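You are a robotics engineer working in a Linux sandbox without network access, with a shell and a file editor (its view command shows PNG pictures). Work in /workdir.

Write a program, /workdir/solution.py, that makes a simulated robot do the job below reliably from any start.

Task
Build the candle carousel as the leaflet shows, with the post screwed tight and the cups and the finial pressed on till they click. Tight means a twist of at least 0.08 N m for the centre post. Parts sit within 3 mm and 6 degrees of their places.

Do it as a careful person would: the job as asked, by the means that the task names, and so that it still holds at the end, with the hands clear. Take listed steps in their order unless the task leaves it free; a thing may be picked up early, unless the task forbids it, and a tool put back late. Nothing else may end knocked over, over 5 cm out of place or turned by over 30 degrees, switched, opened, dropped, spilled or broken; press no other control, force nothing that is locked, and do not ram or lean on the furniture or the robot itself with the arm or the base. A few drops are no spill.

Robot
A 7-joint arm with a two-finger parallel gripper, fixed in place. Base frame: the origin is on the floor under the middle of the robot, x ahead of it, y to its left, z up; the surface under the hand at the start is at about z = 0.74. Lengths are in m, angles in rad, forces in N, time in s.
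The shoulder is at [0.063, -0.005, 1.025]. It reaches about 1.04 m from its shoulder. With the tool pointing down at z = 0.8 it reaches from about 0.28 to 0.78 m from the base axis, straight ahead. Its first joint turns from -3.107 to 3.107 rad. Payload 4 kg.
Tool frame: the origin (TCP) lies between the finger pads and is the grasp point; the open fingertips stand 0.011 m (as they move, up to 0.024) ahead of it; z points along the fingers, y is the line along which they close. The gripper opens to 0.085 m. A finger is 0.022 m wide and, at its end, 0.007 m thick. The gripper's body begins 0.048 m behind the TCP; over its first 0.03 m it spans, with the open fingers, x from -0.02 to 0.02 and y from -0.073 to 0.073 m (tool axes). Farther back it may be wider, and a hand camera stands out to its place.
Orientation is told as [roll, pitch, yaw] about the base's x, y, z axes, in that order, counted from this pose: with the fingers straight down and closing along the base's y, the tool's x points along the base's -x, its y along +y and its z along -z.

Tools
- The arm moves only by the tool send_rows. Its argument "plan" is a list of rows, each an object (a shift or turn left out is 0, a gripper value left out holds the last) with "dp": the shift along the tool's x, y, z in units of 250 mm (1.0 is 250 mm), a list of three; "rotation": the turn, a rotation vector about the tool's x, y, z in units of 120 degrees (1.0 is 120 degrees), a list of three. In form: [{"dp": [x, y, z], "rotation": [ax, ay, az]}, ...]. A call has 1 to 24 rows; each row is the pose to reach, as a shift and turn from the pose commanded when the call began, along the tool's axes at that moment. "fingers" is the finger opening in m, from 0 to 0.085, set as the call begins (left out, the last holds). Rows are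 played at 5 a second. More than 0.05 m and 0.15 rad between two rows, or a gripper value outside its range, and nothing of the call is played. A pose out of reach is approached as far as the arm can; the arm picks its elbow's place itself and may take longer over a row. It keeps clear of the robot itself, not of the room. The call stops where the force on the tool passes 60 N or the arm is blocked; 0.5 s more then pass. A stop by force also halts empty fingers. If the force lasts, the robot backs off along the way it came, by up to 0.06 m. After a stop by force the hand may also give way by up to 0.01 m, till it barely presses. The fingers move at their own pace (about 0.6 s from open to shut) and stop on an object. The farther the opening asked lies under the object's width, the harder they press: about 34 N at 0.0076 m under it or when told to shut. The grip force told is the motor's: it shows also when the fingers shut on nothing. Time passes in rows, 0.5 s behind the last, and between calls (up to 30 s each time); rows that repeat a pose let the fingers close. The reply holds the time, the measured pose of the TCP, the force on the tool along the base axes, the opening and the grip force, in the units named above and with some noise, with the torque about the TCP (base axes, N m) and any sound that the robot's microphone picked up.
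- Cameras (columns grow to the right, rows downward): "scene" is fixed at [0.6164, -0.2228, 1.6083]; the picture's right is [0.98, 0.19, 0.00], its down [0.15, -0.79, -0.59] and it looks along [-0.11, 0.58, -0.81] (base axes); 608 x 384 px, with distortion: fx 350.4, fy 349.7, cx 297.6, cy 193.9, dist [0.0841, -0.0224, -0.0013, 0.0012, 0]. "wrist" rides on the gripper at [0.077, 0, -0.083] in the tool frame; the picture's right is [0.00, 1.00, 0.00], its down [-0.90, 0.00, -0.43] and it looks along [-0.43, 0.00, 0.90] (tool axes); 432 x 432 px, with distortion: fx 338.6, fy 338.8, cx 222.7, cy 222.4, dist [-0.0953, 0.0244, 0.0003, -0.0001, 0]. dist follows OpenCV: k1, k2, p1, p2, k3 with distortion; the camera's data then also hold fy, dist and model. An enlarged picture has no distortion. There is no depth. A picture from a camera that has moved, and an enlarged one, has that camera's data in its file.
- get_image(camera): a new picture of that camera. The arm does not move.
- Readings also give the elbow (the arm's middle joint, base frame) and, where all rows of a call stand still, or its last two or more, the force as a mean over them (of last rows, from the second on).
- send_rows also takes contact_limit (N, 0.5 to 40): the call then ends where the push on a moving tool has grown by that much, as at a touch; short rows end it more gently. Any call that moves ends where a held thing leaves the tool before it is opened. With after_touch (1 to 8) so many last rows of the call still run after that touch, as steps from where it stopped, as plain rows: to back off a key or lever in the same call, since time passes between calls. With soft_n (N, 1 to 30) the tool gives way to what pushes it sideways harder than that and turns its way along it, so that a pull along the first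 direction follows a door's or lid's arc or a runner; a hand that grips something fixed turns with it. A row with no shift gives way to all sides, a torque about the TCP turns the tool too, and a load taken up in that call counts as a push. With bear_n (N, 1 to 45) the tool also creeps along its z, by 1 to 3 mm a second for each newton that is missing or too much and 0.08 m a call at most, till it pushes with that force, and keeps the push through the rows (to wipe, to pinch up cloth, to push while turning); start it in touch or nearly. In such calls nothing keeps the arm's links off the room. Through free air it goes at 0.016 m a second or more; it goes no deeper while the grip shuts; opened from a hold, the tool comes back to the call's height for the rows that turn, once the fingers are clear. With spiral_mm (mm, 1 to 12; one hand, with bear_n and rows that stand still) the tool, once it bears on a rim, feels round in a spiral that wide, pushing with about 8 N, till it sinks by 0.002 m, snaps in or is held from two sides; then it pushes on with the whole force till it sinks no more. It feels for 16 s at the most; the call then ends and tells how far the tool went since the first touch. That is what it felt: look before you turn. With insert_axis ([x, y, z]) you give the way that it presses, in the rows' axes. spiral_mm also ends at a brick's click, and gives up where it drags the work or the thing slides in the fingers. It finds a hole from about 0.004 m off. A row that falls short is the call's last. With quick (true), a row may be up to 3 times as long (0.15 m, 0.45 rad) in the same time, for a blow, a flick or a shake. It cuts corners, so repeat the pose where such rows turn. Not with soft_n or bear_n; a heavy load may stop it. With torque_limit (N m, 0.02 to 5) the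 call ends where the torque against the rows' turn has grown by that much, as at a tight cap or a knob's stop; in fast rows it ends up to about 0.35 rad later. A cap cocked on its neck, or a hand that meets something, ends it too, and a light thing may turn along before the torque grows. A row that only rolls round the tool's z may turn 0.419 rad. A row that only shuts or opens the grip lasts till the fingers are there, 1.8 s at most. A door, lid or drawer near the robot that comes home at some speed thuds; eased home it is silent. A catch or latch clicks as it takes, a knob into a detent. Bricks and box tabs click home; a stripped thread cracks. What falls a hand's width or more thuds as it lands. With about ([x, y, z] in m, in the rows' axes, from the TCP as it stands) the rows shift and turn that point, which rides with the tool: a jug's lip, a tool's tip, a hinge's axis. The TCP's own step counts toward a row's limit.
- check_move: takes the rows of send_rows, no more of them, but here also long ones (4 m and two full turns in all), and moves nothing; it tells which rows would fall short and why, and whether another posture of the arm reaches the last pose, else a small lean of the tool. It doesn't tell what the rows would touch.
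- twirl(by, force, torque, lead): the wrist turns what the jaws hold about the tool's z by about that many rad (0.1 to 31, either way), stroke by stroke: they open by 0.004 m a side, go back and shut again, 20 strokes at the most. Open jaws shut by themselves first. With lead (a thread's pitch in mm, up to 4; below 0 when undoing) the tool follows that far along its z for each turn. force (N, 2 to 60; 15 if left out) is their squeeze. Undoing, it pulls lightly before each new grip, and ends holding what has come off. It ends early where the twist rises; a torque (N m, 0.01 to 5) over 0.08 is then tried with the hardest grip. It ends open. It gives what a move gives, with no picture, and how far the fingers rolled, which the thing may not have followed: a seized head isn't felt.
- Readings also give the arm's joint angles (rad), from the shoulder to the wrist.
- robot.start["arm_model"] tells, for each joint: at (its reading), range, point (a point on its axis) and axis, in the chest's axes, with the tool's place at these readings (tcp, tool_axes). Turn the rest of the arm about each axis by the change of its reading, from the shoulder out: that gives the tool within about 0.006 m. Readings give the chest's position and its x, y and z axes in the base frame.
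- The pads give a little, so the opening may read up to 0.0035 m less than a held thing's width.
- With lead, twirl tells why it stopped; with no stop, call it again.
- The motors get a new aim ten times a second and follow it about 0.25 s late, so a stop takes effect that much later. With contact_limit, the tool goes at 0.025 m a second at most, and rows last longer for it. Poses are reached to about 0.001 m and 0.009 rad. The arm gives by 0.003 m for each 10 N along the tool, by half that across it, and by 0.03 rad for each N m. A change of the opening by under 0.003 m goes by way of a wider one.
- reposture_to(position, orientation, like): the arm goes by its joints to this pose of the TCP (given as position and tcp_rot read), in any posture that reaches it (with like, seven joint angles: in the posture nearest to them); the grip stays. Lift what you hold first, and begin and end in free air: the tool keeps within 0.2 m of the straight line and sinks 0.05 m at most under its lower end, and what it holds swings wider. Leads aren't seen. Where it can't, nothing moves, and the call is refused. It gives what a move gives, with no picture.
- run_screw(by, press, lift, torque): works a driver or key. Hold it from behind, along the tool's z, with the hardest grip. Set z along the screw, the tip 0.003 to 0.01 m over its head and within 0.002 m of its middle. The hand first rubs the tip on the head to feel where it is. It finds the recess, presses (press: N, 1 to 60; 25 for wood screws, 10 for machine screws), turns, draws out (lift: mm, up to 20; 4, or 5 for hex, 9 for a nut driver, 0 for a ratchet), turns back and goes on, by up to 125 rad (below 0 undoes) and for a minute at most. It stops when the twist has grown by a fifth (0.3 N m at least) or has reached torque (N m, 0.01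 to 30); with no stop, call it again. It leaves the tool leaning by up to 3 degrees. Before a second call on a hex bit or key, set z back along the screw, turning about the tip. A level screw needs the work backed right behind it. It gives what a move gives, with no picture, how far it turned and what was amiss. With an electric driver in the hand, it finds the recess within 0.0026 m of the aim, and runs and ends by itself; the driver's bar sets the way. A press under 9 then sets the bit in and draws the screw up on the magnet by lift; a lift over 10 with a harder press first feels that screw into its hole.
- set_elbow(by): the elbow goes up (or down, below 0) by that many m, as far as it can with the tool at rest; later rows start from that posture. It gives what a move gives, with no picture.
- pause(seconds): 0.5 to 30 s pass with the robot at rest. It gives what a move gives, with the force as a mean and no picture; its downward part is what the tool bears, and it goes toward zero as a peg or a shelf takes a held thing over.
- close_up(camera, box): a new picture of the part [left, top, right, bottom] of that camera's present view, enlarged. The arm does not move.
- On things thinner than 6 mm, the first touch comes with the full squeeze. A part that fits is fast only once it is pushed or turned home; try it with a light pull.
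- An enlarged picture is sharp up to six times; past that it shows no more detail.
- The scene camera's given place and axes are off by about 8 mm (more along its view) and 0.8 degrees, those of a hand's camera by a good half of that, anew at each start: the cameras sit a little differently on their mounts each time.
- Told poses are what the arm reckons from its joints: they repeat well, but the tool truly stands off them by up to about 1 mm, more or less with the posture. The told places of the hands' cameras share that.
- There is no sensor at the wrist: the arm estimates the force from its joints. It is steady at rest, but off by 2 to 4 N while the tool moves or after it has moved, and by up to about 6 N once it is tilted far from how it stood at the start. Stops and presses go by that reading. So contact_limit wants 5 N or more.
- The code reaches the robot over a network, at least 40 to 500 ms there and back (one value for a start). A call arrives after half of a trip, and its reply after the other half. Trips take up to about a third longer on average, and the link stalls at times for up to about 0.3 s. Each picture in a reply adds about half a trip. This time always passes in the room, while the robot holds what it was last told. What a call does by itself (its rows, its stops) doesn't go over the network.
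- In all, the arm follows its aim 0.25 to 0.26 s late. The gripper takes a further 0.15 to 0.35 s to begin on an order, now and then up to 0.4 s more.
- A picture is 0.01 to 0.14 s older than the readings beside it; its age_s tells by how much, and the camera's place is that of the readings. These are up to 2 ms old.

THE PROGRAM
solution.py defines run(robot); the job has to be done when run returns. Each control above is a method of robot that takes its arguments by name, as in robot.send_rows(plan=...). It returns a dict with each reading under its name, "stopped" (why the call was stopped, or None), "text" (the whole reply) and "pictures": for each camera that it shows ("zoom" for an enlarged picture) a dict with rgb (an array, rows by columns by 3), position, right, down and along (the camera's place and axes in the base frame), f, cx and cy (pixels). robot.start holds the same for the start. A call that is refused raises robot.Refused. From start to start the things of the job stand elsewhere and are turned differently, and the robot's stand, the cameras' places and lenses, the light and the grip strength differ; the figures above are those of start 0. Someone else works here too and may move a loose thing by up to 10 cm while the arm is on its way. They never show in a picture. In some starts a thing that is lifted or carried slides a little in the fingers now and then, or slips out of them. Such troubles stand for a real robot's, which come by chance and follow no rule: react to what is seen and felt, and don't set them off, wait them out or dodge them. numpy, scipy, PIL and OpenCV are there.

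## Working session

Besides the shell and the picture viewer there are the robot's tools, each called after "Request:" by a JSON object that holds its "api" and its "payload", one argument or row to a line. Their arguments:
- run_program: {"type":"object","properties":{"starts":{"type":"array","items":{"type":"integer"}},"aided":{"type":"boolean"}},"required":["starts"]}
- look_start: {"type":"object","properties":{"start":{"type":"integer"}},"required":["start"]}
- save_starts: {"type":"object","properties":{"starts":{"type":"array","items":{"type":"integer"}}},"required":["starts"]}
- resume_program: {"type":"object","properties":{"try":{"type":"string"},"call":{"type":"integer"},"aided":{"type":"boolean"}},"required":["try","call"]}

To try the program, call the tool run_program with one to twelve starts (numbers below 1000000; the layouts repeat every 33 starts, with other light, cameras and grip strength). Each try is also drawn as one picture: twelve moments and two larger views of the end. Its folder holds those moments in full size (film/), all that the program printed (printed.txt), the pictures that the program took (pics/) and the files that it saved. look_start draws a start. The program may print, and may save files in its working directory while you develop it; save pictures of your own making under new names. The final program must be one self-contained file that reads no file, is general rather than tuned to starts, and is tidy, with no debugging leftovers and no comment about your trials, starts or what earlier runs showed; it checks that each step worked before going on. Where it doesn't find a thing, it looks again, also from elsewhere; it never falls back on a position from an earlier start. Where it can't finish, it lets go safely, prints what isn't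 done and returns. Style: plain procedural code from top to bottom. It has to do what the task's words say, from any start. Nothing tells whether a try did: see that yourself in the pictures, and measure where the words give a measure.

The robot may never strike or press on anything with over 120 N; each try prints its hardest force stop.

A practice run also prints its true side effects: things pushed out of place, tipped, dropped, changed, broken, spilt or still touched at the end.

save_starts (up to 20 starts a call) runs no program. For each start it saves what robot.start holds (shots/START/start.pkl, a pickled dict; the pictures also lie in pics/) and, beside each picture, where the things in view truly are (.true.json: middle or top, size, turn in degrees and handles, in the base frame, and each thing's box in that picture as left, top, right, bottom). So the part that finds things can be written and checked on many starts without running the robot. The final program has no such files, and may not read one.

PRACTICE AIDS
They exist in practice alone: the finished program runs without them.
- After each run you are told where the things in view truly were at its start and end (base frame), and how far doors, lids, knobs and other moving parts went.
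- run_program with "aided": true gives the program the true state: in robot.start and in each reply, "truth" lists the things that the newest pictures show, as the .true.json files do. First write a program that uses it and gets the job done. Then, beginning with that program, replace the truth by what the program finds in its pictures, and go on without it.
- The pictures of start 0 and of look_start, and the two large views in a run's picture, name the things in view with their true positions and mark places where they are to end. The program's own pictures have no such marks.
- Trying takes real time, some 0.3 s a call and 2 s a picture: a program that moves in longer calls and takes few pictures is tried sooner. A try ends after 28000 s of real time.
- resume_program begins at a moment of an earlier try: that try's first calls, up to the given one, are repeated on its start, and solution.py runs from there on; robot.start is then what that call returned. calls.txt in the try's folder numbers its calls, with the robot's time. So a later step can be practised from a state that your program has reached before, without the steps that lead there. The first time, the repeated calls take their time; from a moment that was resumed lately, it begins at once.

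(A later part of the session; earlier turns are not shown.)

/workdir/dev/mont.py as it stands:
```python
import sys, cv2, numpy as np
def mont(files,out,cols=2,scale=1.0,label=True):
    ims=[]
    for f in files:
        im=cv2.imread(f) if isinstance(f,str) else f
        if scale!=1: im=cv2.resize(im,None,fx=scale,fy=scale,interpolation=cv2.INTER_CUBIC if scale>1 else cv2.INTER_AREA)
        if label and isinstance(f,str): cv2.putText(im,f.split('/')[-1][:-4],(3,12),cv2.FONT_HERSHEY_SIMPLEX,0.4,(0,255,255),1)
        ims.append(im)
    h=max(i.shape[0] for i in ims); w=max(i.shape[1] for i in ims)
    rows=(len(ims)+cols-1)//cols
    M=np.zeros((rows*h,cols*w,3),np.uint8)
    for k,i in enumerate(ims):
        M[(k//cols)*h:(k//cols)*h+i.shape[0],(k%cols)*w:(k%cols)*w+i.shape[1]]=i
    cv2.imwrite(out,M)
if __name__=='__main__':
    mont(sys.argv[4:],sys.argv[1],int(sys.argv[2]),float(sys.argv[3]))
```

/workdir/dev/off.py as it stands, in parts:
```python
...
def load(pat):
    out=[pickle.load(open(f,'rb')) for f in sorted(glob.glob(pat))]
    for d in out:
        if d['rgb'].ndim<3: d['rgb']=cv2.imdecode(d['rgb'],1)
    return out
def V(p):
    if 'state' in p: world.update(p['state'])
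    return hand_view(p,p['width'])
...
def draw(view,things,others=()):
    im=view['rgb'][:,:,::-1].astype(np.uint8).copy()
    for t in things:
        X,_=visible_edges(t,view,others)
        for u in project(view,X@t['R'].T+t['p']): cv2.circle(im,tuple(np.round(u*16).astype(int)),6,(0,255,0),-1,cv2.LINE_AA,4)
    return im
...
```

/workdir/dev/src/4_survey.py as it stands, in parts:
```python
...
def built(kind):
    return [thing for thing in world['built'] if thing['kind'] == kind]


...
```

Request:
{"api": "run_program", "payload": {
  "starts": [2,4,5,7,8,9,11,12,14,16,17,19],
  "aided": true
}}

```text
start 2: the program ran to its end; ended at 397 s after 201 calls; force stops 0; side effects: cr light2 is still touched; picture: runs/016_start2/film.png
truly, at the start (base frame, m): carousel foot middle [0.442, -0.067, 0.754], turned 99.0 degrees; tealight middle [0.33, 0.115, 0.749], turned 127.0 degrees; tealight middle [0.64, 0.202, 0.749], turned -7.0 degrees; tealight middle [0.529, 0.112, 0.749], turned 42.0 degrees; carousel fan middle [0.603, -0.406, 0.783], turned -92.0 degrees; hanging drop middle [0.431, -0.296, 0.777], turned -66.0 degrees; hanging drop middle [0.449, -0.338, 0.777], turned -66.0 degrees; hanging drop middle [0.467, -0.379, 0.778], turned -66.0 degrees; brass cup middle [0.531, 0.203, 0.752], turned 66.0 degrees; brass cup middle [0.444, 0.236, 0.752], turned -142.0 degrees; brass cup middle [0.632, -0.102, 0.752], turned -41.0 degrees; centre post middle [0.622, -0.251, 0.822], turned -92.0 degrees; flame finial middle [0.435, -0.232, 0.758], turned -177.0 degrees; drop block middle [0.449, -0.338, 0.757], turned -66.0 degrees; leaflet middle [0.8, -0.066, 0.873], turned -93.0 degrees; peg board middle [0.62, -0.346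, 0.76], turned -92.0 degrees
truly, at the end (base frame, m): carousel foot middle [0.442, -0.067, 0.754], turned 99.0 degrees; tealight middle [0.33, 0.115, 0.749], turned 127.0 degrees; tealight middle [0.64, 0.202, 0.749], turned -7.0 degrees; tealight middle [0.476, -0.022, 0.829], turned 37.0 degrees; carousel fan middle [0.603, -0.406, 0.783], turned -92.0 degrees; hanging drop middle [0.431, -0.296, 0.777], turned -66.0 degrees; hanging drop middle [0.449, -0.338, 0.777], turned -66.0 degrees; hanging drop middle [0.467, -0.379, 0.778], turned -66.0 degrees; brass cup middle [0.462, -0.014, 0.768], turned 59.0 degrees; brass cup middle [0.477, -0.11, 0.768], turned -116.0 degrees; brass cup middle [0.386, -0.076, 0.768], turned -2.0 degrees; centre post middle [0.442, -0.067, 0.826], turned -93.0 degrees; flame finial middle [0.435, -0.232, 0.758], turned -177.0 degrees; leaflet middle [0.8, -0.066, 0.873], turned -93.0 degrees; drop block middle [0.449, -0.338, 0.757], turned -66.0 degrees; peg board middle [0.62, -0.346, 0.76], turned -92.0 degrees
Trying again: the cup slipped out of the fingers
Trying again: the tealight slipped out of the fingers
Trying again: the carousel is not where it was
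Trying again: the carousel is not where it was

start 4: the program ran to its end; ended at 573 s after 319 calls; force stops 0; side effects: none; picture: runs/016_start4/film.png
truly, at the start (base frame, m): carousel foot middle [0.534, 0.426, 0.754], turned -135.0 degrees; tealight middle [0.406, 0.259, 0.749], turned -17.0 degrees; tealight middle [0.324, 0.619, 0.749], turned 20.0 degrees; tealight middle [0.27, 0.675, 0.749], turned 71.0 degrees; carousel fan middle [0.791, 0.148, 0.783], turned -43.0 degrees; hanging drop middle [0.504, 0.255, 0.777], turned -45.0 degrees; hanging drop middle [0.536, 0.223, 0.777], turned -45.0 degrees; hanging drop middle [0.568, 0.191, 0.778], turned -45.0 degrees; brass cup middle [0.502, 0.604, 0.752], turned 49.0 degrees; brass cup middle [0.37, 0.464, 0.752], turned -74.0 degrees; centre post middle [0.689, 0.266, 0.822], turned -43.0 degrees; flame finial middle [0.484, 0.141, 0.758], turned 127.0 degrees; drop block middle [0.536, 0.223, 0.757], turned -45.0 degrees
truly, at the end (base frame, m): carousel foot middle [0.534, 0.426, 0.754], turned -135.0 degrees; tealight middle [0.548, 0.48, 0.781], turned -32.0 degrees; tealight middle [0.481, 0.411, 0.781], turned 65.0 degrees; tealight middle [0.574, 0.386, 0.781], turned 87.0 degrees; carousel fan middle [0.53, 0.411, 0.898], turned -15.0 degrees; hanging drop middle [0.513, 0.343, 0.87], turned -59.0 degrees; hanging drop middle [0.536, 0.223, 0.777], turned -45.0 degrees; hanging drop middle [0.474, 0.486, 0.866], turned -38.0 degrees; brass cup middle [0.574, 0.386, 0.768], turned 80.0 degrees; brass cup middle [0.48, 0.411, 0.768], turned -62.0 degrees; brass cup middle [0.549, 0.48, 0.768], turned -139.0 degrees; centre post middle [0.534, 0.426,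 0.826], turned -37.0 degrees; flame finial middle [0.532, 0.427, 0.93], turned 130.0 degrees; leaflet middle [0.735, 0.613, 0.873], turned -43.0 degrees; drop block middle [0.536, 0.223, 0.757], turned -45.0 degrees
Trying again: the cup slipped out of the fingers
Trying again: the drop cannot be built in as it is held
Trying again: the foot is not to be seen
Trying again: the foot is not to be seen

start 5: the program ran to its end; ended at 546 s after 303 calls; force stops 0; side effects: none; picture: runs/016_start5/film.png
truly, at the start (base frame, m): carousel foot middle [0.529, 0.375, 0.754], turned -38.0 degrees; tealight middle [0.199, 0.556, 0.749], turned -43.0 degrees; tealight middle [0.327, 0.215, 0.749], turned -119.0 degrees; tealight middle [0.392, 0.274, 0.749], turned 138.0 degrees; carousel fan middle [0.814, 0.132, 0.783], turned -39.0 degrees; hanging drop middle [0.464, 0.214, 0.777], turned -46.0 degrees; hanging drop middle [0.495, 0.181, 0.777], turned -46.0 degrees; hanging drop middle [0.527, 0.148, 0.778], turned -46.0 degrees; brass cup middle [0.423, 0.489, 0.752], turned -80.0 degrees; brass cup middle [0.195, 0.375, 0.752], turned 82.0 degrees; brass cup middle [0.293, 0.457, 0.752], turned 144.0 degrees; centre post middle [0.702, 0.24, 0.822], turned -39.0 degrees; flame finial middle [0.693, 0.081, 0.758], turned -81.0 degrees; drop block middle [0.495, 0.182, 0.757], turned -46.0 degrees; peg board middle [0.777, 0.181, 0.76], turned -39.0 degrees
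truly, at the end (base frame, m): carousel foot middle [0.529, 0.375, 0.754], turned -38.0 degrees; tealight middle [0.55, 0.323, 0.781], turned -21.0 degrees; tealight middle [0.564, 0.419, 0.781], turned -113.0 degrees; tealight middle [0.474, 0.383, 0.781], turned 174.0 degrees; carousel fan middle [0.519, 0.364, 0.898], turned -39.0 degrees; hanging drop middle [0.498, 0.456, 0.87], turned -55.0 degrees; hanging drop middle [0.614, 0.362, 0.869], turned -70.0 degrees; hanging drop middle [0.475, 0.308, 0.87], turned 34.0 degrees; brass cup middle [0.55, 0.323, 0.768], turned -134.0 degrees; brass cup middle [0.473, 0.383, 0.768], turned 89.0 degrees; brass cup middle [0.563, 0.419, 0.768], turned 76.0 degrees; centre post middle [0.529, 0.375, 0.826], turned -31.0 degrees; flame finial middle [0.529, 0.375, 0.93], turned -75.0 degrees; leaflet middle [0.683, 0.547, 0.873], turned -46.0 degrees; drop block middle [0.495, 0.181, 0.757], turned -46.0 degrees; peg board middle [0.776, 0.181, 0.76], turned -38.0 degrees

start 7: the program ran to its end; ended at 542 s after 319 calls; force stops 0; side effects: none; picture: runs/016_start7/film.png
truly, at the start (base frame, m): carousel foot middle [0.555, 0.257, 0.754], turned -48.0 degrees; tealight middle [0.322, 0.366, 0.749], turned -117.0 degrees; tealight middle [0.359, 0.651, 0.749], turned -115.0 degrees; tealight middle [0.445, 0.175, 0.749], turned -73.0 degrees; carousel fan middle [0.833, 0.05, 0.783], turned -46.0 degrees; hanging drop middle [0.487, 0.106, 0.777], turned -72.0 degrees; hanging drop middle [0.501, 0.063, 0.777], turned -72.0 degrees; hanging drop middle [0.514, 0.02, 0.778], turned -72.0 degrees; brass cup middle [0.468, 0.384, 0.752], turned 150.0 degrees; brass cup middle [0.346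, 0.443, 0.752], turned -83.0 degrees; brass cup middle [0.447, 0.478, 0.752], turned 170.0 degrees; centre post middle [0.736, 0.172, 0.822], turned -46.0 degrees; flame finial middle [0.721, -0.057, 0.758], turned 162.0 degrees; drop block middle [0.501, 0.063, 0.757], turned -72.0 degrees
truly, at the end (base frame, m): carousel foot middle [0.556, 0.257, 0.754], turned -48.0 degrees; tealight middle [0.597, 0.295, 0.781], turned -90.0 degrees; tealight middle [0.567, 0.202, 0.781], turned -74.0 degrees; tealight middle [0.503, 0.275, 0.781], turned -137.0 degrees; carousel fan middle [0.544, 0.247, 0.898], turned -48.0 degrees; hanging drop middle [0.492, 0.2, 0.869], turned 14.0 degrees; hanging drop middle [0.638, 0.23, 0.87], turned -136.0 degrees; hanging drop middle [0.537, 0.342, 0.87], turned -73.0 degrees; brass cup middle [0.502, 0.275, 0.768], turned 143.0 degrees; brass cup middle [0.597, 0.294, 0.768], turned -86.0 degrees; brass cup middle [0.567, 0.202, 0.768], turned -163.0 degrees; centre post middle [0.556, 0.257, 0.826], turned -48.0 degrees; flame finial middle [0.555, 0.257, 0.93], turned 158.0 degrees; leaflet middle [0.732, 0.461, 0.873], turned -46.0 degrees; peg board middle [0.802, 0.104, 0.76], turned -46.0 degrees; drop block middle [0.5, 0.063, 0.757], turned -72.0 degrees
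Trying again: the cup is not where it was

start 8: the program ran to its end; ended at 552 s after 331 calls; force stops 0; side effects: none; picture: runs/016_start8/film.png
truly, at the start (base frame, m): carousel foot middle [0.536, -0.016, 0.754], turned -109.0 degrees; tealight middle [0.468, 0.128, 0.749], turned 178.0 degrees; tealight middle [0.326, 0.11, 0.749], turned 56.0 degrees; tealight middle [0.406, 0.233, 0.749], turned -152.0 degrees; carousel fan middle [0.596, -0.444, 0.783], turned -80.0 degrees; hanging drop middle [0.448, -0.174, 0.777], turned -110.0 degrees; hanging drop middle [0.432, -0.216, 0.777], turned -110.0 degrees; hanging drop middle [0.416, -0.259, 0.778], turned -110.0 degrees; brass cup middle [0.332, -0.063, 0.752], turned -128.0 degrees; brass cup middle [0.653, 0.263, 0.752], turned 42.0 degrees; brass cup middle [0.604, 0.356, 0.752], turned -145.0 degrees; centre post middle [0.584, -0.289, 0.822], turned -80.0 degrees; flame finial middle [0.614, -0.193, 0.758], turned -175.0 degrees; drop block middle [0.432, -0.216, 0.757], turned -110.0 degrees; peg board middle [0.601, -0.383, 0.76], turned -80.0 degrees
truly, at the end (base frame, m): carousel foot middle [0.536, -0.016, 0.754], turned -109.0 degrees; tealight middle [0.526, 0.038, 0.781], turned -172.0 degrees; tealight middle [0.589, -0.035, 0.781], turned -128.0 degrees; tealight middle [0.494, -0.054, 0.781], turned -96.0 degrees; carousel fan middle [0.521, -0.011, 0.898], turned -109.0 degrees; hanging drop middle [0.553, -0.1, 0.87], turned 141.0 degrees; hanging drop middle [0.6, 0.04, 0.87], turned -85.0 degrees; brass cup middle [0.589, -0.035, 0.768], turned -117.0 degrees; brass cup middle [0.494, -0.053, 0.768], turned 82.0 degrees; brass cup middle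 [0.525, 0.039, 0.768], turned -179.0 degrees; centre post middle [0.536, -0.016, 0.826], turned -82.0 degrees; flame finial middle [0.536, -0.016, 0.93], turned -179.0 degrees; drop block middle [0.432, -0.216, 0.757], turned -110.0 degrees; leaflet middle [0.807, -0.004, 0.873], turned -92.0 degrees; peg board middle [0.601, -0.383, 0.76], turned -80.0 degrees
Trying again: the cup slipped out of the fingers

start 9: the program ran to its end; ended at 676 s after 316 calls; force stops 0; side effects: none; picture: runs/016_start9/film.png
truly, at the start (base frame, m): carousel foot middle [0.406, 0.43, 0.754], turned -43.0 degrees; tealight middle [0.509, 0.554, 0.749], turned 111.0 degrees; tealight middle [0.421, 0.633, 0.749], turned 68.0 degrees; tealight middle [0.299, 0.607, 0.749], turned -174.0 degrees; carousel fan middle [0.715, 0.228, 0.783], turned -45.0 degrees; hanging drop middle [0.481, 0.195, 0.777], turned -25.0 degrees; hanging drop middle [0.521, 0.175, 0.777], turned -25.0 degrees; hanging drop middle [0.562, 0.155, 0.778], turned -25.0 degrees; brass cup middle [0.172, 0.626, 0.752], turned -52.0 degrees; brass cup middle [0.252, 0.349, 0.752], turned 70.0 degrees; brass cup middle [0.091, 0.685, 0.752], turned -112.0 degrees; centre post middle [0.617, 0.348, 0.822], turned -45.0 degrees; flame finial middle [0.42, 0.231, 0.758], turned 134.0 degrees
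truly, at the end (base frame, m): carousel foot middle [0.406, 0.43, 0.754], turned -43.0 degrees; tealight middle [0.352, 0.442, 0.781], turned 53.0 degrees; tealight middle [0.422, 0.377, 0.781], turned 115.0 degrees; tealight middle [0.445, 0.471, 0.781], turned -157.0 degrees; carousel fan middle [0.395, 0.419, 0.898], turned -43.0 degrees; hanging drop middle [0.381, 0.512, 0.869], turned -38.0 degrees; hanging drop middle [0.49, 0.41, 0.87], turned -84.0 degrees; brass cup middle [0.351, 0.442, 0.768], turned -49.0 degrees; brass cup middle [0.422, 0.376, 0.768], turned 118.0 degrees; brass cup middle [0.444, 0.471, 0.768], turned -80.0 degrees; centre post middle [0.406, 0.43, 0.826], turned -35.0 degrees; flame finial middle [0.406, 0.43, 0.93], turned 137.0 degrees; leaflet middle [0.694, 0.579, 0.873], turned -42.0 degrees; drop block middle [0.521, 0.175, 0.757], turned -26.0 degrees; peg board middle [0.684, 0.281, 0.76], turned -45.0 degrees

start 11: the program ran to its end; ended at 528 s after 303 calls; force stops 0; side effects: none; picture: runs/016_start11/film.png
truly, at the start (base frame, m): carousel foot middle [0.576, 0.206, 0.754], turned -40.0 degrees; tealight middle [0.398, 0.41, 0.749], turned -159.0 degrees; tealight middle [0.591, 0.395, 0.749], turned -97.0 degrees; tealight middle [0.388, 0.571, 0.749], turned -171.0 degrees; carousel fan middle [0.858, 0.016, 0.783], turned -50.0 degrees; hanging drop middle [0.661, 0.028, 0.777], turned -44.0 degrees; hanging drop middle [0.693, -0.004, 0.777], turned -44.0 degrees; hanging drop middle [0.725, -0.036, 0.778], turned -44.0 degrees; brass cup middle [0.425, 0.299, 0.752], turned -154.0 degrees; brass cup middle [0.532, 0.454, 0.752], turned -152.0 degrees; brass cup middle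 [0.362, 0.233, 0.752], turned -126.0 degrees; centre post middle [0.769, 0.144, 0.822], turned -50.0 degrees; flame finial middle [0.6, -0.018, 0.758], turned -30.0 degrees
truly, at the end (base frame, m): carousel foot middle [0.576, 0.207, 0.754], turned -40.0 degrees; tealight middle [0.521, 0.216, 0.781], turned -152.0 degrees; tealight middle [0.612, 0.25, 0.781], turned -151.0 degrees; tealight middle [0.595, 0.154, 0.781], turned -120.0 degrees; carousel fan middle [0.566, 0.195, 0.898], turned -39.0 degrees; hanging drop middle [0.661, 0.194, 0.87], turned -98.0 degrees; hanging drop middle [0.522, 0.139, 0.87], turned 68.0 degrees; brass cup middle [0.611, 0.25, 0.768], turned -134.0 degrees; brass cup middle [0.595, 0.154, 0.768], turned -116.0 degrees; brass cup middle [0.52, 0.216, 0.768], turned -105.0 degrees; centre post middle [0.576, 0.207, 0.826], turned -44.0 degrees; flame finial middle [0.575, 0.207, 0.93], turned -24.0 degrees; drop block middle [0.693, -0.004, 0.757], turned -44.0 degrees; peg board middle [0.83, 0.072, 0.76], turned -50.0 degrees; leaflet middle [0.761, 0.457, 0.873], turned -44.0 degrees

start 12: the program ran to its end; ended at 503 s after 236 calls; force stops 0; side effects: none; picture: runs/016_start12/film.png
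truly, at the start (base frame, m): carousel foot middle [0.45, 0.333, 0.754], turned -48.0 degrees; tealight middle [0.486, 0.522, 0.749], turned -38.0 degrees; tealight middle [0.255, 0.378, 0.749], turned 76.0 degrees; tealight middle [0.337, 0.428, 0.749], turned -104.0 degrees; carousel fan middle [0.771, 0.124, 0.783], turned -27.0 degrees; hanging drop middle [0.51, 0.113, 0.777], turned -15.0 degrees; hanging drop middle [0.553, 0.101, 0.777], turned -15.0 degrees; hanging drop middle [0.597, 0.088, 0.778], turned -15.0 degrees; brass cup middle [0.386, 0.49, 0.752], turned 79.0 degrees; brass cup middle [0.547, 0.427, 0.752], turned 36.0 degrees; brass cup middle [0.277, 0.577, 0.752], turned -103.0 degrees; centre post middle [0.639, 0.207, 0.822], turned -27.0 degrees; drop block middle [0.553, 0.101, 0.757], turned -15.0 degrees; peg board middle [0.724, 0.164, 0.76], turned -27.0 degrees
truly, at the end (base frame, m): carousel foot middle [0.45, 0.333, 0.754], turned -48.0 degrees; tealight middle [0.462, 0.278, 0.781], turned 34.0 degrees; tealight middle [0.397, 0.351, 0.781], turned 88.0 degrees; tealight middle [0.492, 0.371, 0.781], turned -168.0 degrees; carousel fan middle [0.439, 0.323, 0.898], turned -49.0 degrees; hanging drop middle [0.51, 0.113, 0.777], turned -15.0 degrees; hanging drop middle [0.553, 0.101, 0.777], turned -15.0 degrees; hanging drop middle [0.597, 0.088, 0.778], turned -15.0 degrees; brass cup middle [0.461, 0.278, 0.768], turned 135.0 degrees; brass cup middle [0.492, 0.37, 0.768], turned 17.0 degrees; brass cup middle [0.397, 0.351, 0.768], turned -92.0 degrees; centre post middle [0.45, 0.333, 0.826], turned -7.0 degrees; flame finial middle [0.66, 0.363, 0.758], turned -72.0 degrees; leaflet middle [0.704, 0.506, 0.873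], turned -46.0 degrees; drop block middle [0.553, 0.101, 0.757], turned -15.0 degrees
Trying again: the finial is not where it was
Trying again: the foot is not to be seen
Trying again: the foot is not to be seen
Trying again: the foot is not to be seen

start 14: the program ran to its end; ended at 661 s after 305 calls; force stops 0; side effects: none; picture: runs/016_start14/film.png
truly, at the start (base frame, m): carousel foot middle [0.506, 0.305, 0.754], turned -54.0 degrees; tealight middle [0.427, 0.514, 0.749], turned -118.0 degrees; tealight middle [0.261, 0.355, 0.749], turned 168.0 degrees; tealight middle [0.468, 0.461, 0.749], turned -115.0 degrees; carousel fan middle [0.76, 0.107, 0.783], turned -49.0 degrees; hanging drop middle [0.558, 0.116, 0.777], turned -54.0 degrees; hanging drop middle [0.584, 0.079, 0.777], turned -54.0 degrees; hanging drop middle [0.61, 0.042, 0.778], turned -54.0 degrees; brass cup middle [0.318, 0.228, 0.752], turned -28.0 degrees; brass cup middle [0.252, 0.535, 0.752], turned 141.0 degrees; brass cup middle [0.379, 0.443, 0.752], turned -136.0 degrees; centre post middle [0.67, 0.234, 0.822], turned -49.0 degrees; flame finial middle [0.449, 0.134, 0.758], turned -50.0 degrees; drop block middle [0.584, 0.08, 0.757], turned -54.0 degrees; peg board middle [0.732, 0.162, 0.76], turned -49.0 degrees
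truly, at the end (base frame, m): carousel foot middle [0.507, 0.305, 0.754], turned -54.0 degrees; tealight middle [0.513, 0.25, 0.781], turned -81.0 degrees; tealight middle [0.552, 0.338, 0.781], turned 99.0 degrees; tealight middle [0.455, 0.328, 0.781], turned -79.0 degrees; carousel fan middle [0.494, 0.296, 0.898], turned -53.0 degrees; hanging drop middle [0.495, 0.39, 0.869], turned -62.0 degrees; hanging drop middle [0.585, 0.272, 0.87], turned -108.0 degrees; hanging drop middle [0.437, 0.253, 0.87], turned 11.0 degrees; brass cup middle [0.513, 0.249, 0.768], turned 24.0 degrees; brass cup middle [0.455, 0.328, 0.768], turned 162.0 degrees; brass cup middle [0.552, 0.338, 0.768], turned -130.0 degrees; centre post middle [0.507, 0.305, 0.826], turned -52.0 degrees; flame finial middle [0.506, 0.305, 0.93], turned -58.0 degrees; drop block middle [0.584, 0.079, 0.757], turned -54.0 degrees; peg board middle [0.731, 0.162, 0.76], turned -49.0 degrees; leaflet middle [0.669, 0.554, 0.873], turned -48.0 degrees

start 16: the program ran to its end; ended at 623 s after 314 calls; force stops 0; side effects: none; picture: runs/016_start16/film.png
truly, at the start (base frame, m): carousel foot middle [0.503, 0.278, 0.754], turned 131.0 degrees; tealight middle [0.354, 0.529, 0.749], turned 151.0 degrees; tealight middle [0.305, 0.599, 0.749], turned -133.0 degrees; tealight middle [0.419, 0.564, 0.749], turned 24.0 degrees; carousel fan middle [0.785, 0.115, 0.783], turned -55.0 degrees; hanging drop middle [0.53, 0.073, 0.777], turned -18.0 degrees; hanging drop middle [0.573, 0.059, 0.777], turned -18.0 degrees; hanging drop middle [0.616, 0.044, 0.778], turned -18.0 degrees; brass cup middle [0.242, 0.406, 0.752], turned -30.0 degrees; brass cup middle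 [0.498, 0.468, 0.752], turned 126.0 degrees; brass cup middle [0.177, 0.318, 0.752], turned -103.0 degrees; centre post middle [0.709, 0.251, 0.822], turned -55.0 degrees; flame finial middle [0.721, -0.08, 0.758], turned 141.0 degrees
truly, at the end (base frame, m): carousel foot middle [0.503, 0.278, 0.754], turned 131.0 degrees; tealight middle [0.493, 0.334, 0.781], turned 87.0 degrees; tealight middle [0.557, 0.26, 0.781], turned 163.0 degrees; tealight middle [0.46, 0.242, 0.781], turned 65.0 degrees; carousel fan middle [0.505, 0.263, 0.898], turned 10.0 degrees; hanging drop middle [0.518, 0.194, 0.87], turned -66.0 degrees; hanging drop middle [0.568, 0.334, 0.87], turned 53.0 degrees; hanging drop middle [0.422, 0.307, 0.869], turned -9.0 degrees; brass cup middle [0.461, 0.242, 0.768], turned 11.0 degrees; brass cup middle [0.493, 0.333, 0.768], turned 92.0 degrees; brass cup middle [0.556, 0.26, 0.768], turned -92.0 degrees; centre post middle [0.503, 0.278, 0.826], turned -37.0 degrees; flame finial middle [0.502, 0.278, 0.93], turned 136.0 degrees; leaflet middle [0.72, 0.495, 0.873], turned -40.0 degrees; peg board middle [0.763, 0.173, 0.76], turned -55.0 degrees; drop block middle [0.573, 0.059, 0.757], turned -18.0 degrees

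start 17: the program ran to its end; ended at 652 s after 322 calls; force stops 0; side effects: none; picture: runs/016_start17/film.png
truly, at the start (base frame, m): carousel foot middle [0.479, 0.188, 0.754], turned 46.0 degrees; tealight middle [0.364, 0.353, 0.749], turned -9.0 degrees; tealight middle [0.59, 0.341, 0.749], turned -37.0 degrees; tealight middle [0.388, 0.44, 0.749], turned 42.0 degrees; carousel fan middle [0.924, 0.082, 0.783], turned -48.0 degrees; hanging drop middle [0.716, 0.094, 0.777], turned -69.0 degrees; hanging drop middle [0.732, 0.052, 0.777], turned -69.0 degrees; hanging drop middle [0.747, 0.009, 0.778], turned -69.0 degrees; brass cup middle [0.635, 0.448, 0.752], turned 63.0 degrees; brass cup middle [0.49, 0.467, 0.752], turned -62.0 degrees; brass cup middle [0.378, 0.524, 0.752], turned 17.0 degrees; centre post middle [0.832, 0.208, 0.822], turned -48.0 degrees; flame finial middle [0.712, 0.286, 0.758], turned -36.0 degrees; drop block middle [0.732, 0.052, 0.757], turned -69.0 degrees
truly, at the end (base frame, m): carousel foot middle [0.478, 0.187, 0.754], turned 46.0 degrees; tealight middle [0.532, 0.204, 0.781], turned 26.0 degrees; tealight middle [0.438, 0.227, 0.781], turned -95.0 degrees; tealight middle [0.465, 0.133, 0.781], turned -18.0 degrees; carousel fan middle [0.464, 0.183, 0.898], turned -74.0 degrees; hanging drop middle [0.54, 0.129, 0.87], turned 8.0 degrees; hanging drop middle [0.396, 0.163, 0.87], turned -128.0 degrees; hanging drop middle [0.499, 0.271, 0.869], turned -95.0 degrees; brass cup middle [0.465, 0.133, 0.768], turned 94.0 degrees; brass cup middle [0.438, 0.226, 0.768], turned -56.0 degrees; brass cup middle [0.532, 0.203, 0.768], turned -98.0 degrees; centre post middle [0.478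, 0.187, 0.826], turned -36.0 degrees; flame finial middle [0.478, 0.188, 0.93], turned -35.0 degrees; drop block middle [0.732, 0.052, 0.757], turned -69.0 degrees; peg board middle [0.895, 0.137, 0.76], turned -48.0 degrees
Trying again: the cup is not where it was

start 19: the program ran to its end; ended at 476 s after 252 calls; force stops 0; side effects: none; picture: runs/016_start19/film.png
truly, at the start (base frame, m): carousel foot middle [0.574, 0.331, 0.754], turned 155.0 degrees; tealight middle [0.364, 0.345, 0.749], turned 125.0 degrees; tealight middle [0.304, 0.625, 0.749], turned 124.0 degrees; tealight middle [0.435, 0.221, 0.749], turned -158.0 degrees; carousel fan middle [0.889, 0.107, 0.783], turned -52.0 degrees; hanging drop middle [0.511, 0.09, 0.777], turned -37.0 degrees; hanging drop middle [0.547, 0.063, 0.777], turned -37.0 degrees; hanging drop middle [0.583, 0.035, 0.778], turned -37.0 degrees; brass cup middle [0.502, 0.603, 0.752], turned 113.0 degrees; brass cup middle [0.412, 0.412, 0.752], turned 166.0 degrees; brass cup middle [0.413, 0.568, 0.752], turned -75.0 degrees; centre post middle [0.804, 0.238, 0.822], turned -52.0 degrees; flame finial middle [0.698, -0.012, 0.758], turned 14.0 degrees
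truly, at the end (base frame, m): carousel foot middle [0.574, 0.331, 0.754], turned 155.0 degrees; tealight middle [0.543, 0.377, 0.781], turned 146.0 degrees; tealight middle [0.551, 0.281, 0.781], turned 175.0 degrees; tealight middle [0.631, 0.335, 0.781], turned 132.0 degrees; carousel fan middle [0.559, 0.33, 0.898], turned -85.0 degrees; hanging drop middle [0.511, 0.09, 0.777], turned -37.0 degrees; hanging drop middle [0.547, 0.063, 0.777], turned -37.0 degrees; hanging drop middle [0.583, 0.035, 0.778], turned -37.0 degrees; brass cup middle [0.551, 0.28, 0.768], turned 129.0 degrees; brass cup middle [0.542, 0.377, 0.768], turned -159.0 degrees; brass cup middle [0.63, 0.336, 0.768], turned -55.0 degrees; centre post middle [0.574, 0.331, 0.826], turned -28.0 degrees; flame finial middle [0.807, 0.139, 0.749], turned 33.0 degrees; leaflet middle [0.82, 0.496, 0.873], turned -46.0 degrees; drop block middle [0.547, 0.063, 0.757], turned -37.0 degrees
Trying again: the cup is not where it was
Trying again: the finial slipped out of the fingers
Trying again: the foot is not to be seen
Trying again: the foot is not to be seen
```

```bash
cd /workdir; cat > dev/s.sh <<'E'
#!/bin/bash
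for d in runs/$(printf %03d $1)_start${2:-*}; do echo "== $d"; grep -E "PRINT|SLID|NOT|>>" $d/log.txt | grep -v -E ">> heard: snap w|row [0-9]+: touch w|touch \| heard: snap w|snap \| stopped in row [0-9]+: touch|fingers rolled" | sed -E 's/ sc [0-9.]+ / /; s/np.float64//; s/ q \[.*//; s/Trying again: //' | cut -c1-230; done
E
bash dev/s.sh 16; grep -h "fingers rolled" runs/016*/log.txt | sed -E 's/.*rolled: ([0-9.]+) \| strokes: ([0-9]+)( \| stopped: (.*))? w.*/\1 \2 \4/; s/the twist at the wrist rose to the torque asked for/TIGHT;/' | tr '\n' ' '; grep -h "leaflet score" runs/016*/log.txt | awk '{printf "%s ",$5}'; for d in runs/016*; do echo -n "$(grep -c 'heard: snap' $d/log.txt) "; done
```

```text
== runs/016_start11
== runs/016_start12
[78 c42]   SLID post [-2.17 -0.1   2.64] [-0.11  1.02  0.21]
[457 c211] PRINT the finial is not where it was
[472 c219] PRINT the foot is not to be seen
[487 c227] PRINT the foot is not to be seen
[502 c235] PRINT the foot is not to be seen
== runs/016_start14
[373 c137]   SLID tealight [0.   0.26 2.03] [-0.07 -1.36 -0.11]
== runs/016_start16
== runs/016_start17
[235 c60]   SLID cup [-0.    0.45  3.69] [-0.21  0.11  0.02]
[266 c78] PRINT the cup is not where it was
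[450 c192]   SLID tealight [-0.   -0.05  4.65] [ 0.04 -0.01  0.01]
== runs/016_start19
[276 c105] PRINT the cup is not where it was
[422 c214]   SLID fan [ 0.   -0.21  4.57] [0.39 1.21 2.4 ]
[449 c235]   >> heard: thud | stopped in row 12: the held thing left the tool; the commanded pose is now the measured one w 0.0000 g 33.8000
[449 c235] PRINT the finial slipped out of the fingers
[462 c243] PRINT the foot is not to be seen
[475 c251] PRINT the foot is not to be seen
== runs/016_start2
[196 c59]   >> stopped in row 4: the held thing left the tool; the commanded pose is now the measured one w 0.0000 g 24.6000
[196 c59] PRINT the cup slipped out of the fingers
[345 c163]   >> heard: thud | stopped in row 10: the held thing left the tool; the commanded pose is now the measured one w 0.0320 g 0.0000
[345 c163] PRINT the tealight slipped out of the fingers
[383 c193] PRINT the carousel is not where it was
[395 c200] PRINT the carousel is not where it was
== runs/016_start4
[52 c30]   SLID post [-2.42  0.27  2.7 ] [-0.07  0.96  0.11]
[252 c75] PRINT the cup slipped out of the fingers
[253 c77]   >> stopped in row 1: the held thing left the tool; the commanded pose is now the measured one w 0.0000 g 17.4000
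[460 c234]   SLID finial [-0.    0.39  0.52] [-1.25  2.08  3.13]
[537 c298] PRINT the drop cannot be built in as it is held
[560 c310] PRINT the foot is not to be seen
[572 c318] PRINT the foot is not to be seen
== runs/016_start5
== runs/016_start7
[232 c80] PRINT the cup is not where it was
== runs/016_start8
[275 c111]   >> heard: thud | stopped in row 11: the held thing left the tool; the commanded pose is now the measured one w 0.0000 g 21.6000
[275 c111] PRINT the cup slipped out of the fingers
== runs/016_start9
15.359 6  9.442 6 TIGHT; 13.963 5  12.06 6 TIGHT; 17.977 6  6.685 5 TIGHT; 14.661 6  10.804 7 TIGHT; 16.755 6  8.29 6 TIGHT; 15.708 6  9.25 6 TIGHT; 17.977 6  6.859 5 TIGHT; 16.581 6  9.634 7 TIGHT; 13.614 5  11.013 6 TIGHT; 16.93 6  7.871 5 TIGHT; 17.977 6  7.138 5 TIGHT; 16.755 6  8.063 5 TIGHT; 2.8249469 2.6882048 2.7320774 2.8114095 2.8292456 2.8262515 2.8546455 2.8240294 2.8712575 2.8323352 2.8455284 2.818428 2.8373983 2.822493 2.813008 2.799458 2.8053892 2.8302588 2.8007464 2.8007464 2.778443 2.845229 2.8658535 2.8468833 2.8536584 2.8604336 2.8105302 2.8105302 2.8374457 4 3 4 4 4 3 3 4 4 4 4 4 
```

```bash
cd /workdir; f() { grep -B$3 -m1 "$2" runs/016_start$1/log.txt | sed -E 's/ sc [0-9.]+//; s/ q \[.*//' | cut -c1-190; echo; }; f 2 "PRINT the carousel" 9; f 4 "PRINT Trying again: the drop" 16; f 4 "again: the cup slipped" 4; f 2 "again: the carousel" 9; ls runs/016_start{2,4,12,19}/*mishap*
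```

```text
[519 c283]   v106 ring fan [533.9 424.9 875.9] yaw 135.6 slant 3.6 m 0.83 |T d [ 2.9 14.8 -1.1] yaw -14.0 tilt 3 moved [-0.06 -0.2   0.02] 0.6deg
[519 c283]   ring off [ 0.05 -0.02]
[519 c283]   centred [-0.05  0.02]
[522 c285]   v107 ring fan [534.1 425.  876. ] yaw 135.3 slant 3.4 m 0.87 |T d [ 3.  14.7 -0.1] yaw -15.0 tilt 3 moved [ 0.02 -0.17 -0.02] 0.5deg
[522 c285]   ring off [0.36 0.15]
[522 c285]   steer -0.2004
[525 c286]   lowered: gap 0.4376 off [0.08 0.35] F [0.1, -0.7, -0.1]
[528 c289]   v108 seated drop [513.2 342.2 837.5] yaw 135.3 slant 2.8 m 0.89 |T d [-1.2 -0.2 -1.1] yaw -59.0 tilt 3 moved [ 0.92 -1.16  1.18] 2.8deg
[528 c289] STEP drop 2 cpu 50.0919
[530 c291]   v109 wide drop [535.8 222.6 746. ] yaw 0.0 slant 0.0 m 0.93 |T d [-0.2 -0.4  0.5] yaw -45.0 tilt 0 moved [-0.41 -0.14 -0.02] 0.0deg
[530 c291]   grip 0.0116 roll -1.5138 tilt 0.1500
[531 c293]   v110 near drop [536.8 221.7 746. ] yaw -0.0 slant 1.1 m 0.90 |T d [ 0.4 -0.8  0.5] yaw -45.0 tilt 0 moved [ 1.26 -0.11  0.01] 1.1deg
[532 c294]   centred [ 0.1  -0.03]
[535 c297]   v111 gripped drop [536.  221.1 746. ] yaw -0.0 slant 1.5 m 0.60 |T d [-0.  -1.1 -0.5] yaw -45.0 tilt 1 moved [-0.1   0.98 -0.  ] 0.9deg
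[535 c297]   held [-9.39  1.04 75.2 ] [ 0.13 -0.02 -0.99]
[537 c298]   placing -1.0000 roll 0.8818 tilt 0.1322
[537 c298] PRINT Trying again: the drop cannot be built in as it is held

[246 c70]   v26 near cup [369.9 463.3 739.7] yaw -0.0 slant 0.1 m 0.95 |T d [-0.1 -0.7 -0.3] yaw -74.0 tilt 0 moved [-0.31  0.24  0.16] 0.1deg
[247 c71]   centred [-0.51  0.24]
[250 c74]   v27 gripped cup [370.1 463.2 739.7] yaw -0.0 slant 0.1 m 0.86 |T d [ 0.  -0.8 -0.3] yaw -74.0 tilt 0 moved [0.15 0.14 0.05] 0.1deg
[250 c74]   held [-0.71 -0.01 30.57] [-0. -0. -1.]
[252 c75] PRINT Trying again: the cup slipped out of the fingers

[374 c183]   grip 0.0147 roll -1.2442 tilt 0.0000
[376 c185]   v70 near tealight [518.1  87.3 739.8] yaw 0.0 slant 0.0 m 1.00 |T d [ 0.1  1.3 -0.2] yaw 59.0 tilt 0 moved [-0.25  0.36  0.08] 0.0deg
[377 c186]   centred [ 0.5  -0.39]
[380 c189]   v71 gripped tealight [517.9  87.  739.8] yaw 0.0 slant 0.0 m 0.94 |T d [-0.1  1.  -0.2] yaw 60.0 tilt 0 moved [0.14 0.33 0.  ] 0.0deg
[380 c189]   held [ 0.47  0.21 31.58] [ 0. -0. -1.]
[381 c190]   placing 0.0150 roll -1.4110 tilt 0.0010
[383 c192]   v72 in hand tealight [476.  -21.1 819.9] yaw -23.1 slant 0.5 m 0.96 |T d [ 0.1  0.9 -0.1] yaw 36.0 tilt 0 moved [ 0.11 -0.24  0.19] 0.4deg
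[383 c192]   v72 locked tealight [476.  -20.8 819.7] yaw -23.1 slant 0.7 m 0.96 |T d [ 0.   1.1 -0.3] yaw 36.0 tilt 0 moved [-0.14 -0.25  0.41] 0.6deg
[383 c193]   v73 seat cup [471.3 -19.7 756.4] yaw 112.0 slant 0.0 m 0.09 |T d [ 9.3 -5.7  0.4] yaw 59.0 tilt 0 moved [-2.05  4.74 -0.  ] 0.0deg
[383 c193] PRINT Trying again: the carousel is not where it was

runs/016_start12/v078_mishap.jpg
runs/016_start12/v082_mishap.jpg
runs/016_start12/v086_mishap.jpg
runs/016_start12/v090_mishap.jpg
runs/016_start19/v037_mishap.jpg
runs/016_start19/v085_mishap.jpg
runs/016_start19/v089_mishap.jpg
runs/016_start19/v093_mishap.jpg
runs/016_start2/v024_mishap.jpg
runs/016_start2/v060_mishap.jpg
runs/016_start2/v074_mishap.jpg
runs/016_start2/v078_mishap.jpg
runs/016_start4/v028_mishap.jpg
runs/016_start4/v112_mishap.jpg
runs/016_start4/v116_mishap.jpg
runs/016_start4/v120_mishap.jpg
```

```bash
cd /workdir; grep -h "carousel foot" runs/016*/log.txt | cut -c1-190; cat > tmp/t3.py <<'E'
exec(open('dev/off.py').read())
ims=[]
for s,n in ((2,61),(12,79),(12,80),(19,86),(19,85),(4,113)):
    p=load(f'runs/016_start{s}/v{n:03d}.pkl')[0]; v=V(p)
    cv2.imwrite(f'tmp/m{s}_{n}.png',draw(v,built('foot'))); ims.append(f'tmp/m{s}_{n}.png')
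import os; os.system('python3 dev/mont.py tmp/a.png 3 0.9 '+' '.join(ims))
E
python3 tmp/t3.py
```

```text
[275 c82]   v30 carousel foot [478.4 187.5 740.5] yaw 16.5 slant 0.0 sc 0.89 m 0.84 |T d [0.5 0.5 0.5] yaw 46.0 tilt 0 moved [ 0.63 -0.69 -0.36] 0.0deg
[282 c109]   v38 carousel foot [574.5 331.8 741.2] yaw 5.0 slant 0.0 sc 0.83 m 0.67 |T d [0.5 0.8 1.2] yaw 155.0 tilt 0 moved [ 0.93 -0.35 -0.23] 0.0deg
[202 c63]   v25 carousel foot [442.2 -65.6 740.7] yaw 68.9 slant 0.1 sc 0.94 m 0.87 |T d [0.2 1.4 0.7] yaw 99.0 tilt 0 moved [ 0.21 -0.13 -0.34] 0.1deg
[349 c167]   v61 carousel foot [442.6 -65.7 740.8] yaw 51.9 slant 0.1 sc 0.79 m 0.75 |T d [0.6 1.3 0.8] yaw 99.0 tilt 0 moved [ 0.29 -0.1  -0.4 ] 0.1deg
[391 c197]   v75 carousel foot [442.7 -65.3 740.7] yaw 51.5 slant 0.1 sc 0.73 m 0.70 |T d [0.7 1.7 0.7] yaw 99.0 tilt 0 moved [ 0.03 -0.4  -0.3 ] 0.1deg
[256 c79]   v29 carousel foot [533.4 425.5 740.8] yaw 75.0 slant 0.1 sc 0.88 m 0.79 |T d [-0.6  0.4  0.8] yaw -135.0 tilt 0 moved [-0.04 -0.5  -0.17] 0.1deg
[237 c84]   v30 carousel foot [556.3 257.8 740.8] yaw 41.6 slant 0.1 sc 0.90 m 0.85 |T d [0.3 0.8 0.8] yaw -48.0 tilt 0 moved [ 0.82  0.2  -0.41] 0.1deg
[278 c115]   v41 carousel foot [535.5 -16.7 740.6] yaw 100.7 slant 0.0 sc 0.85 m 0.82 |T d [-0.5  0.3  0.6] yaw -109.0 tilt 0 moved [-0.01 -0.3  -0.79] 0.0deg
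```

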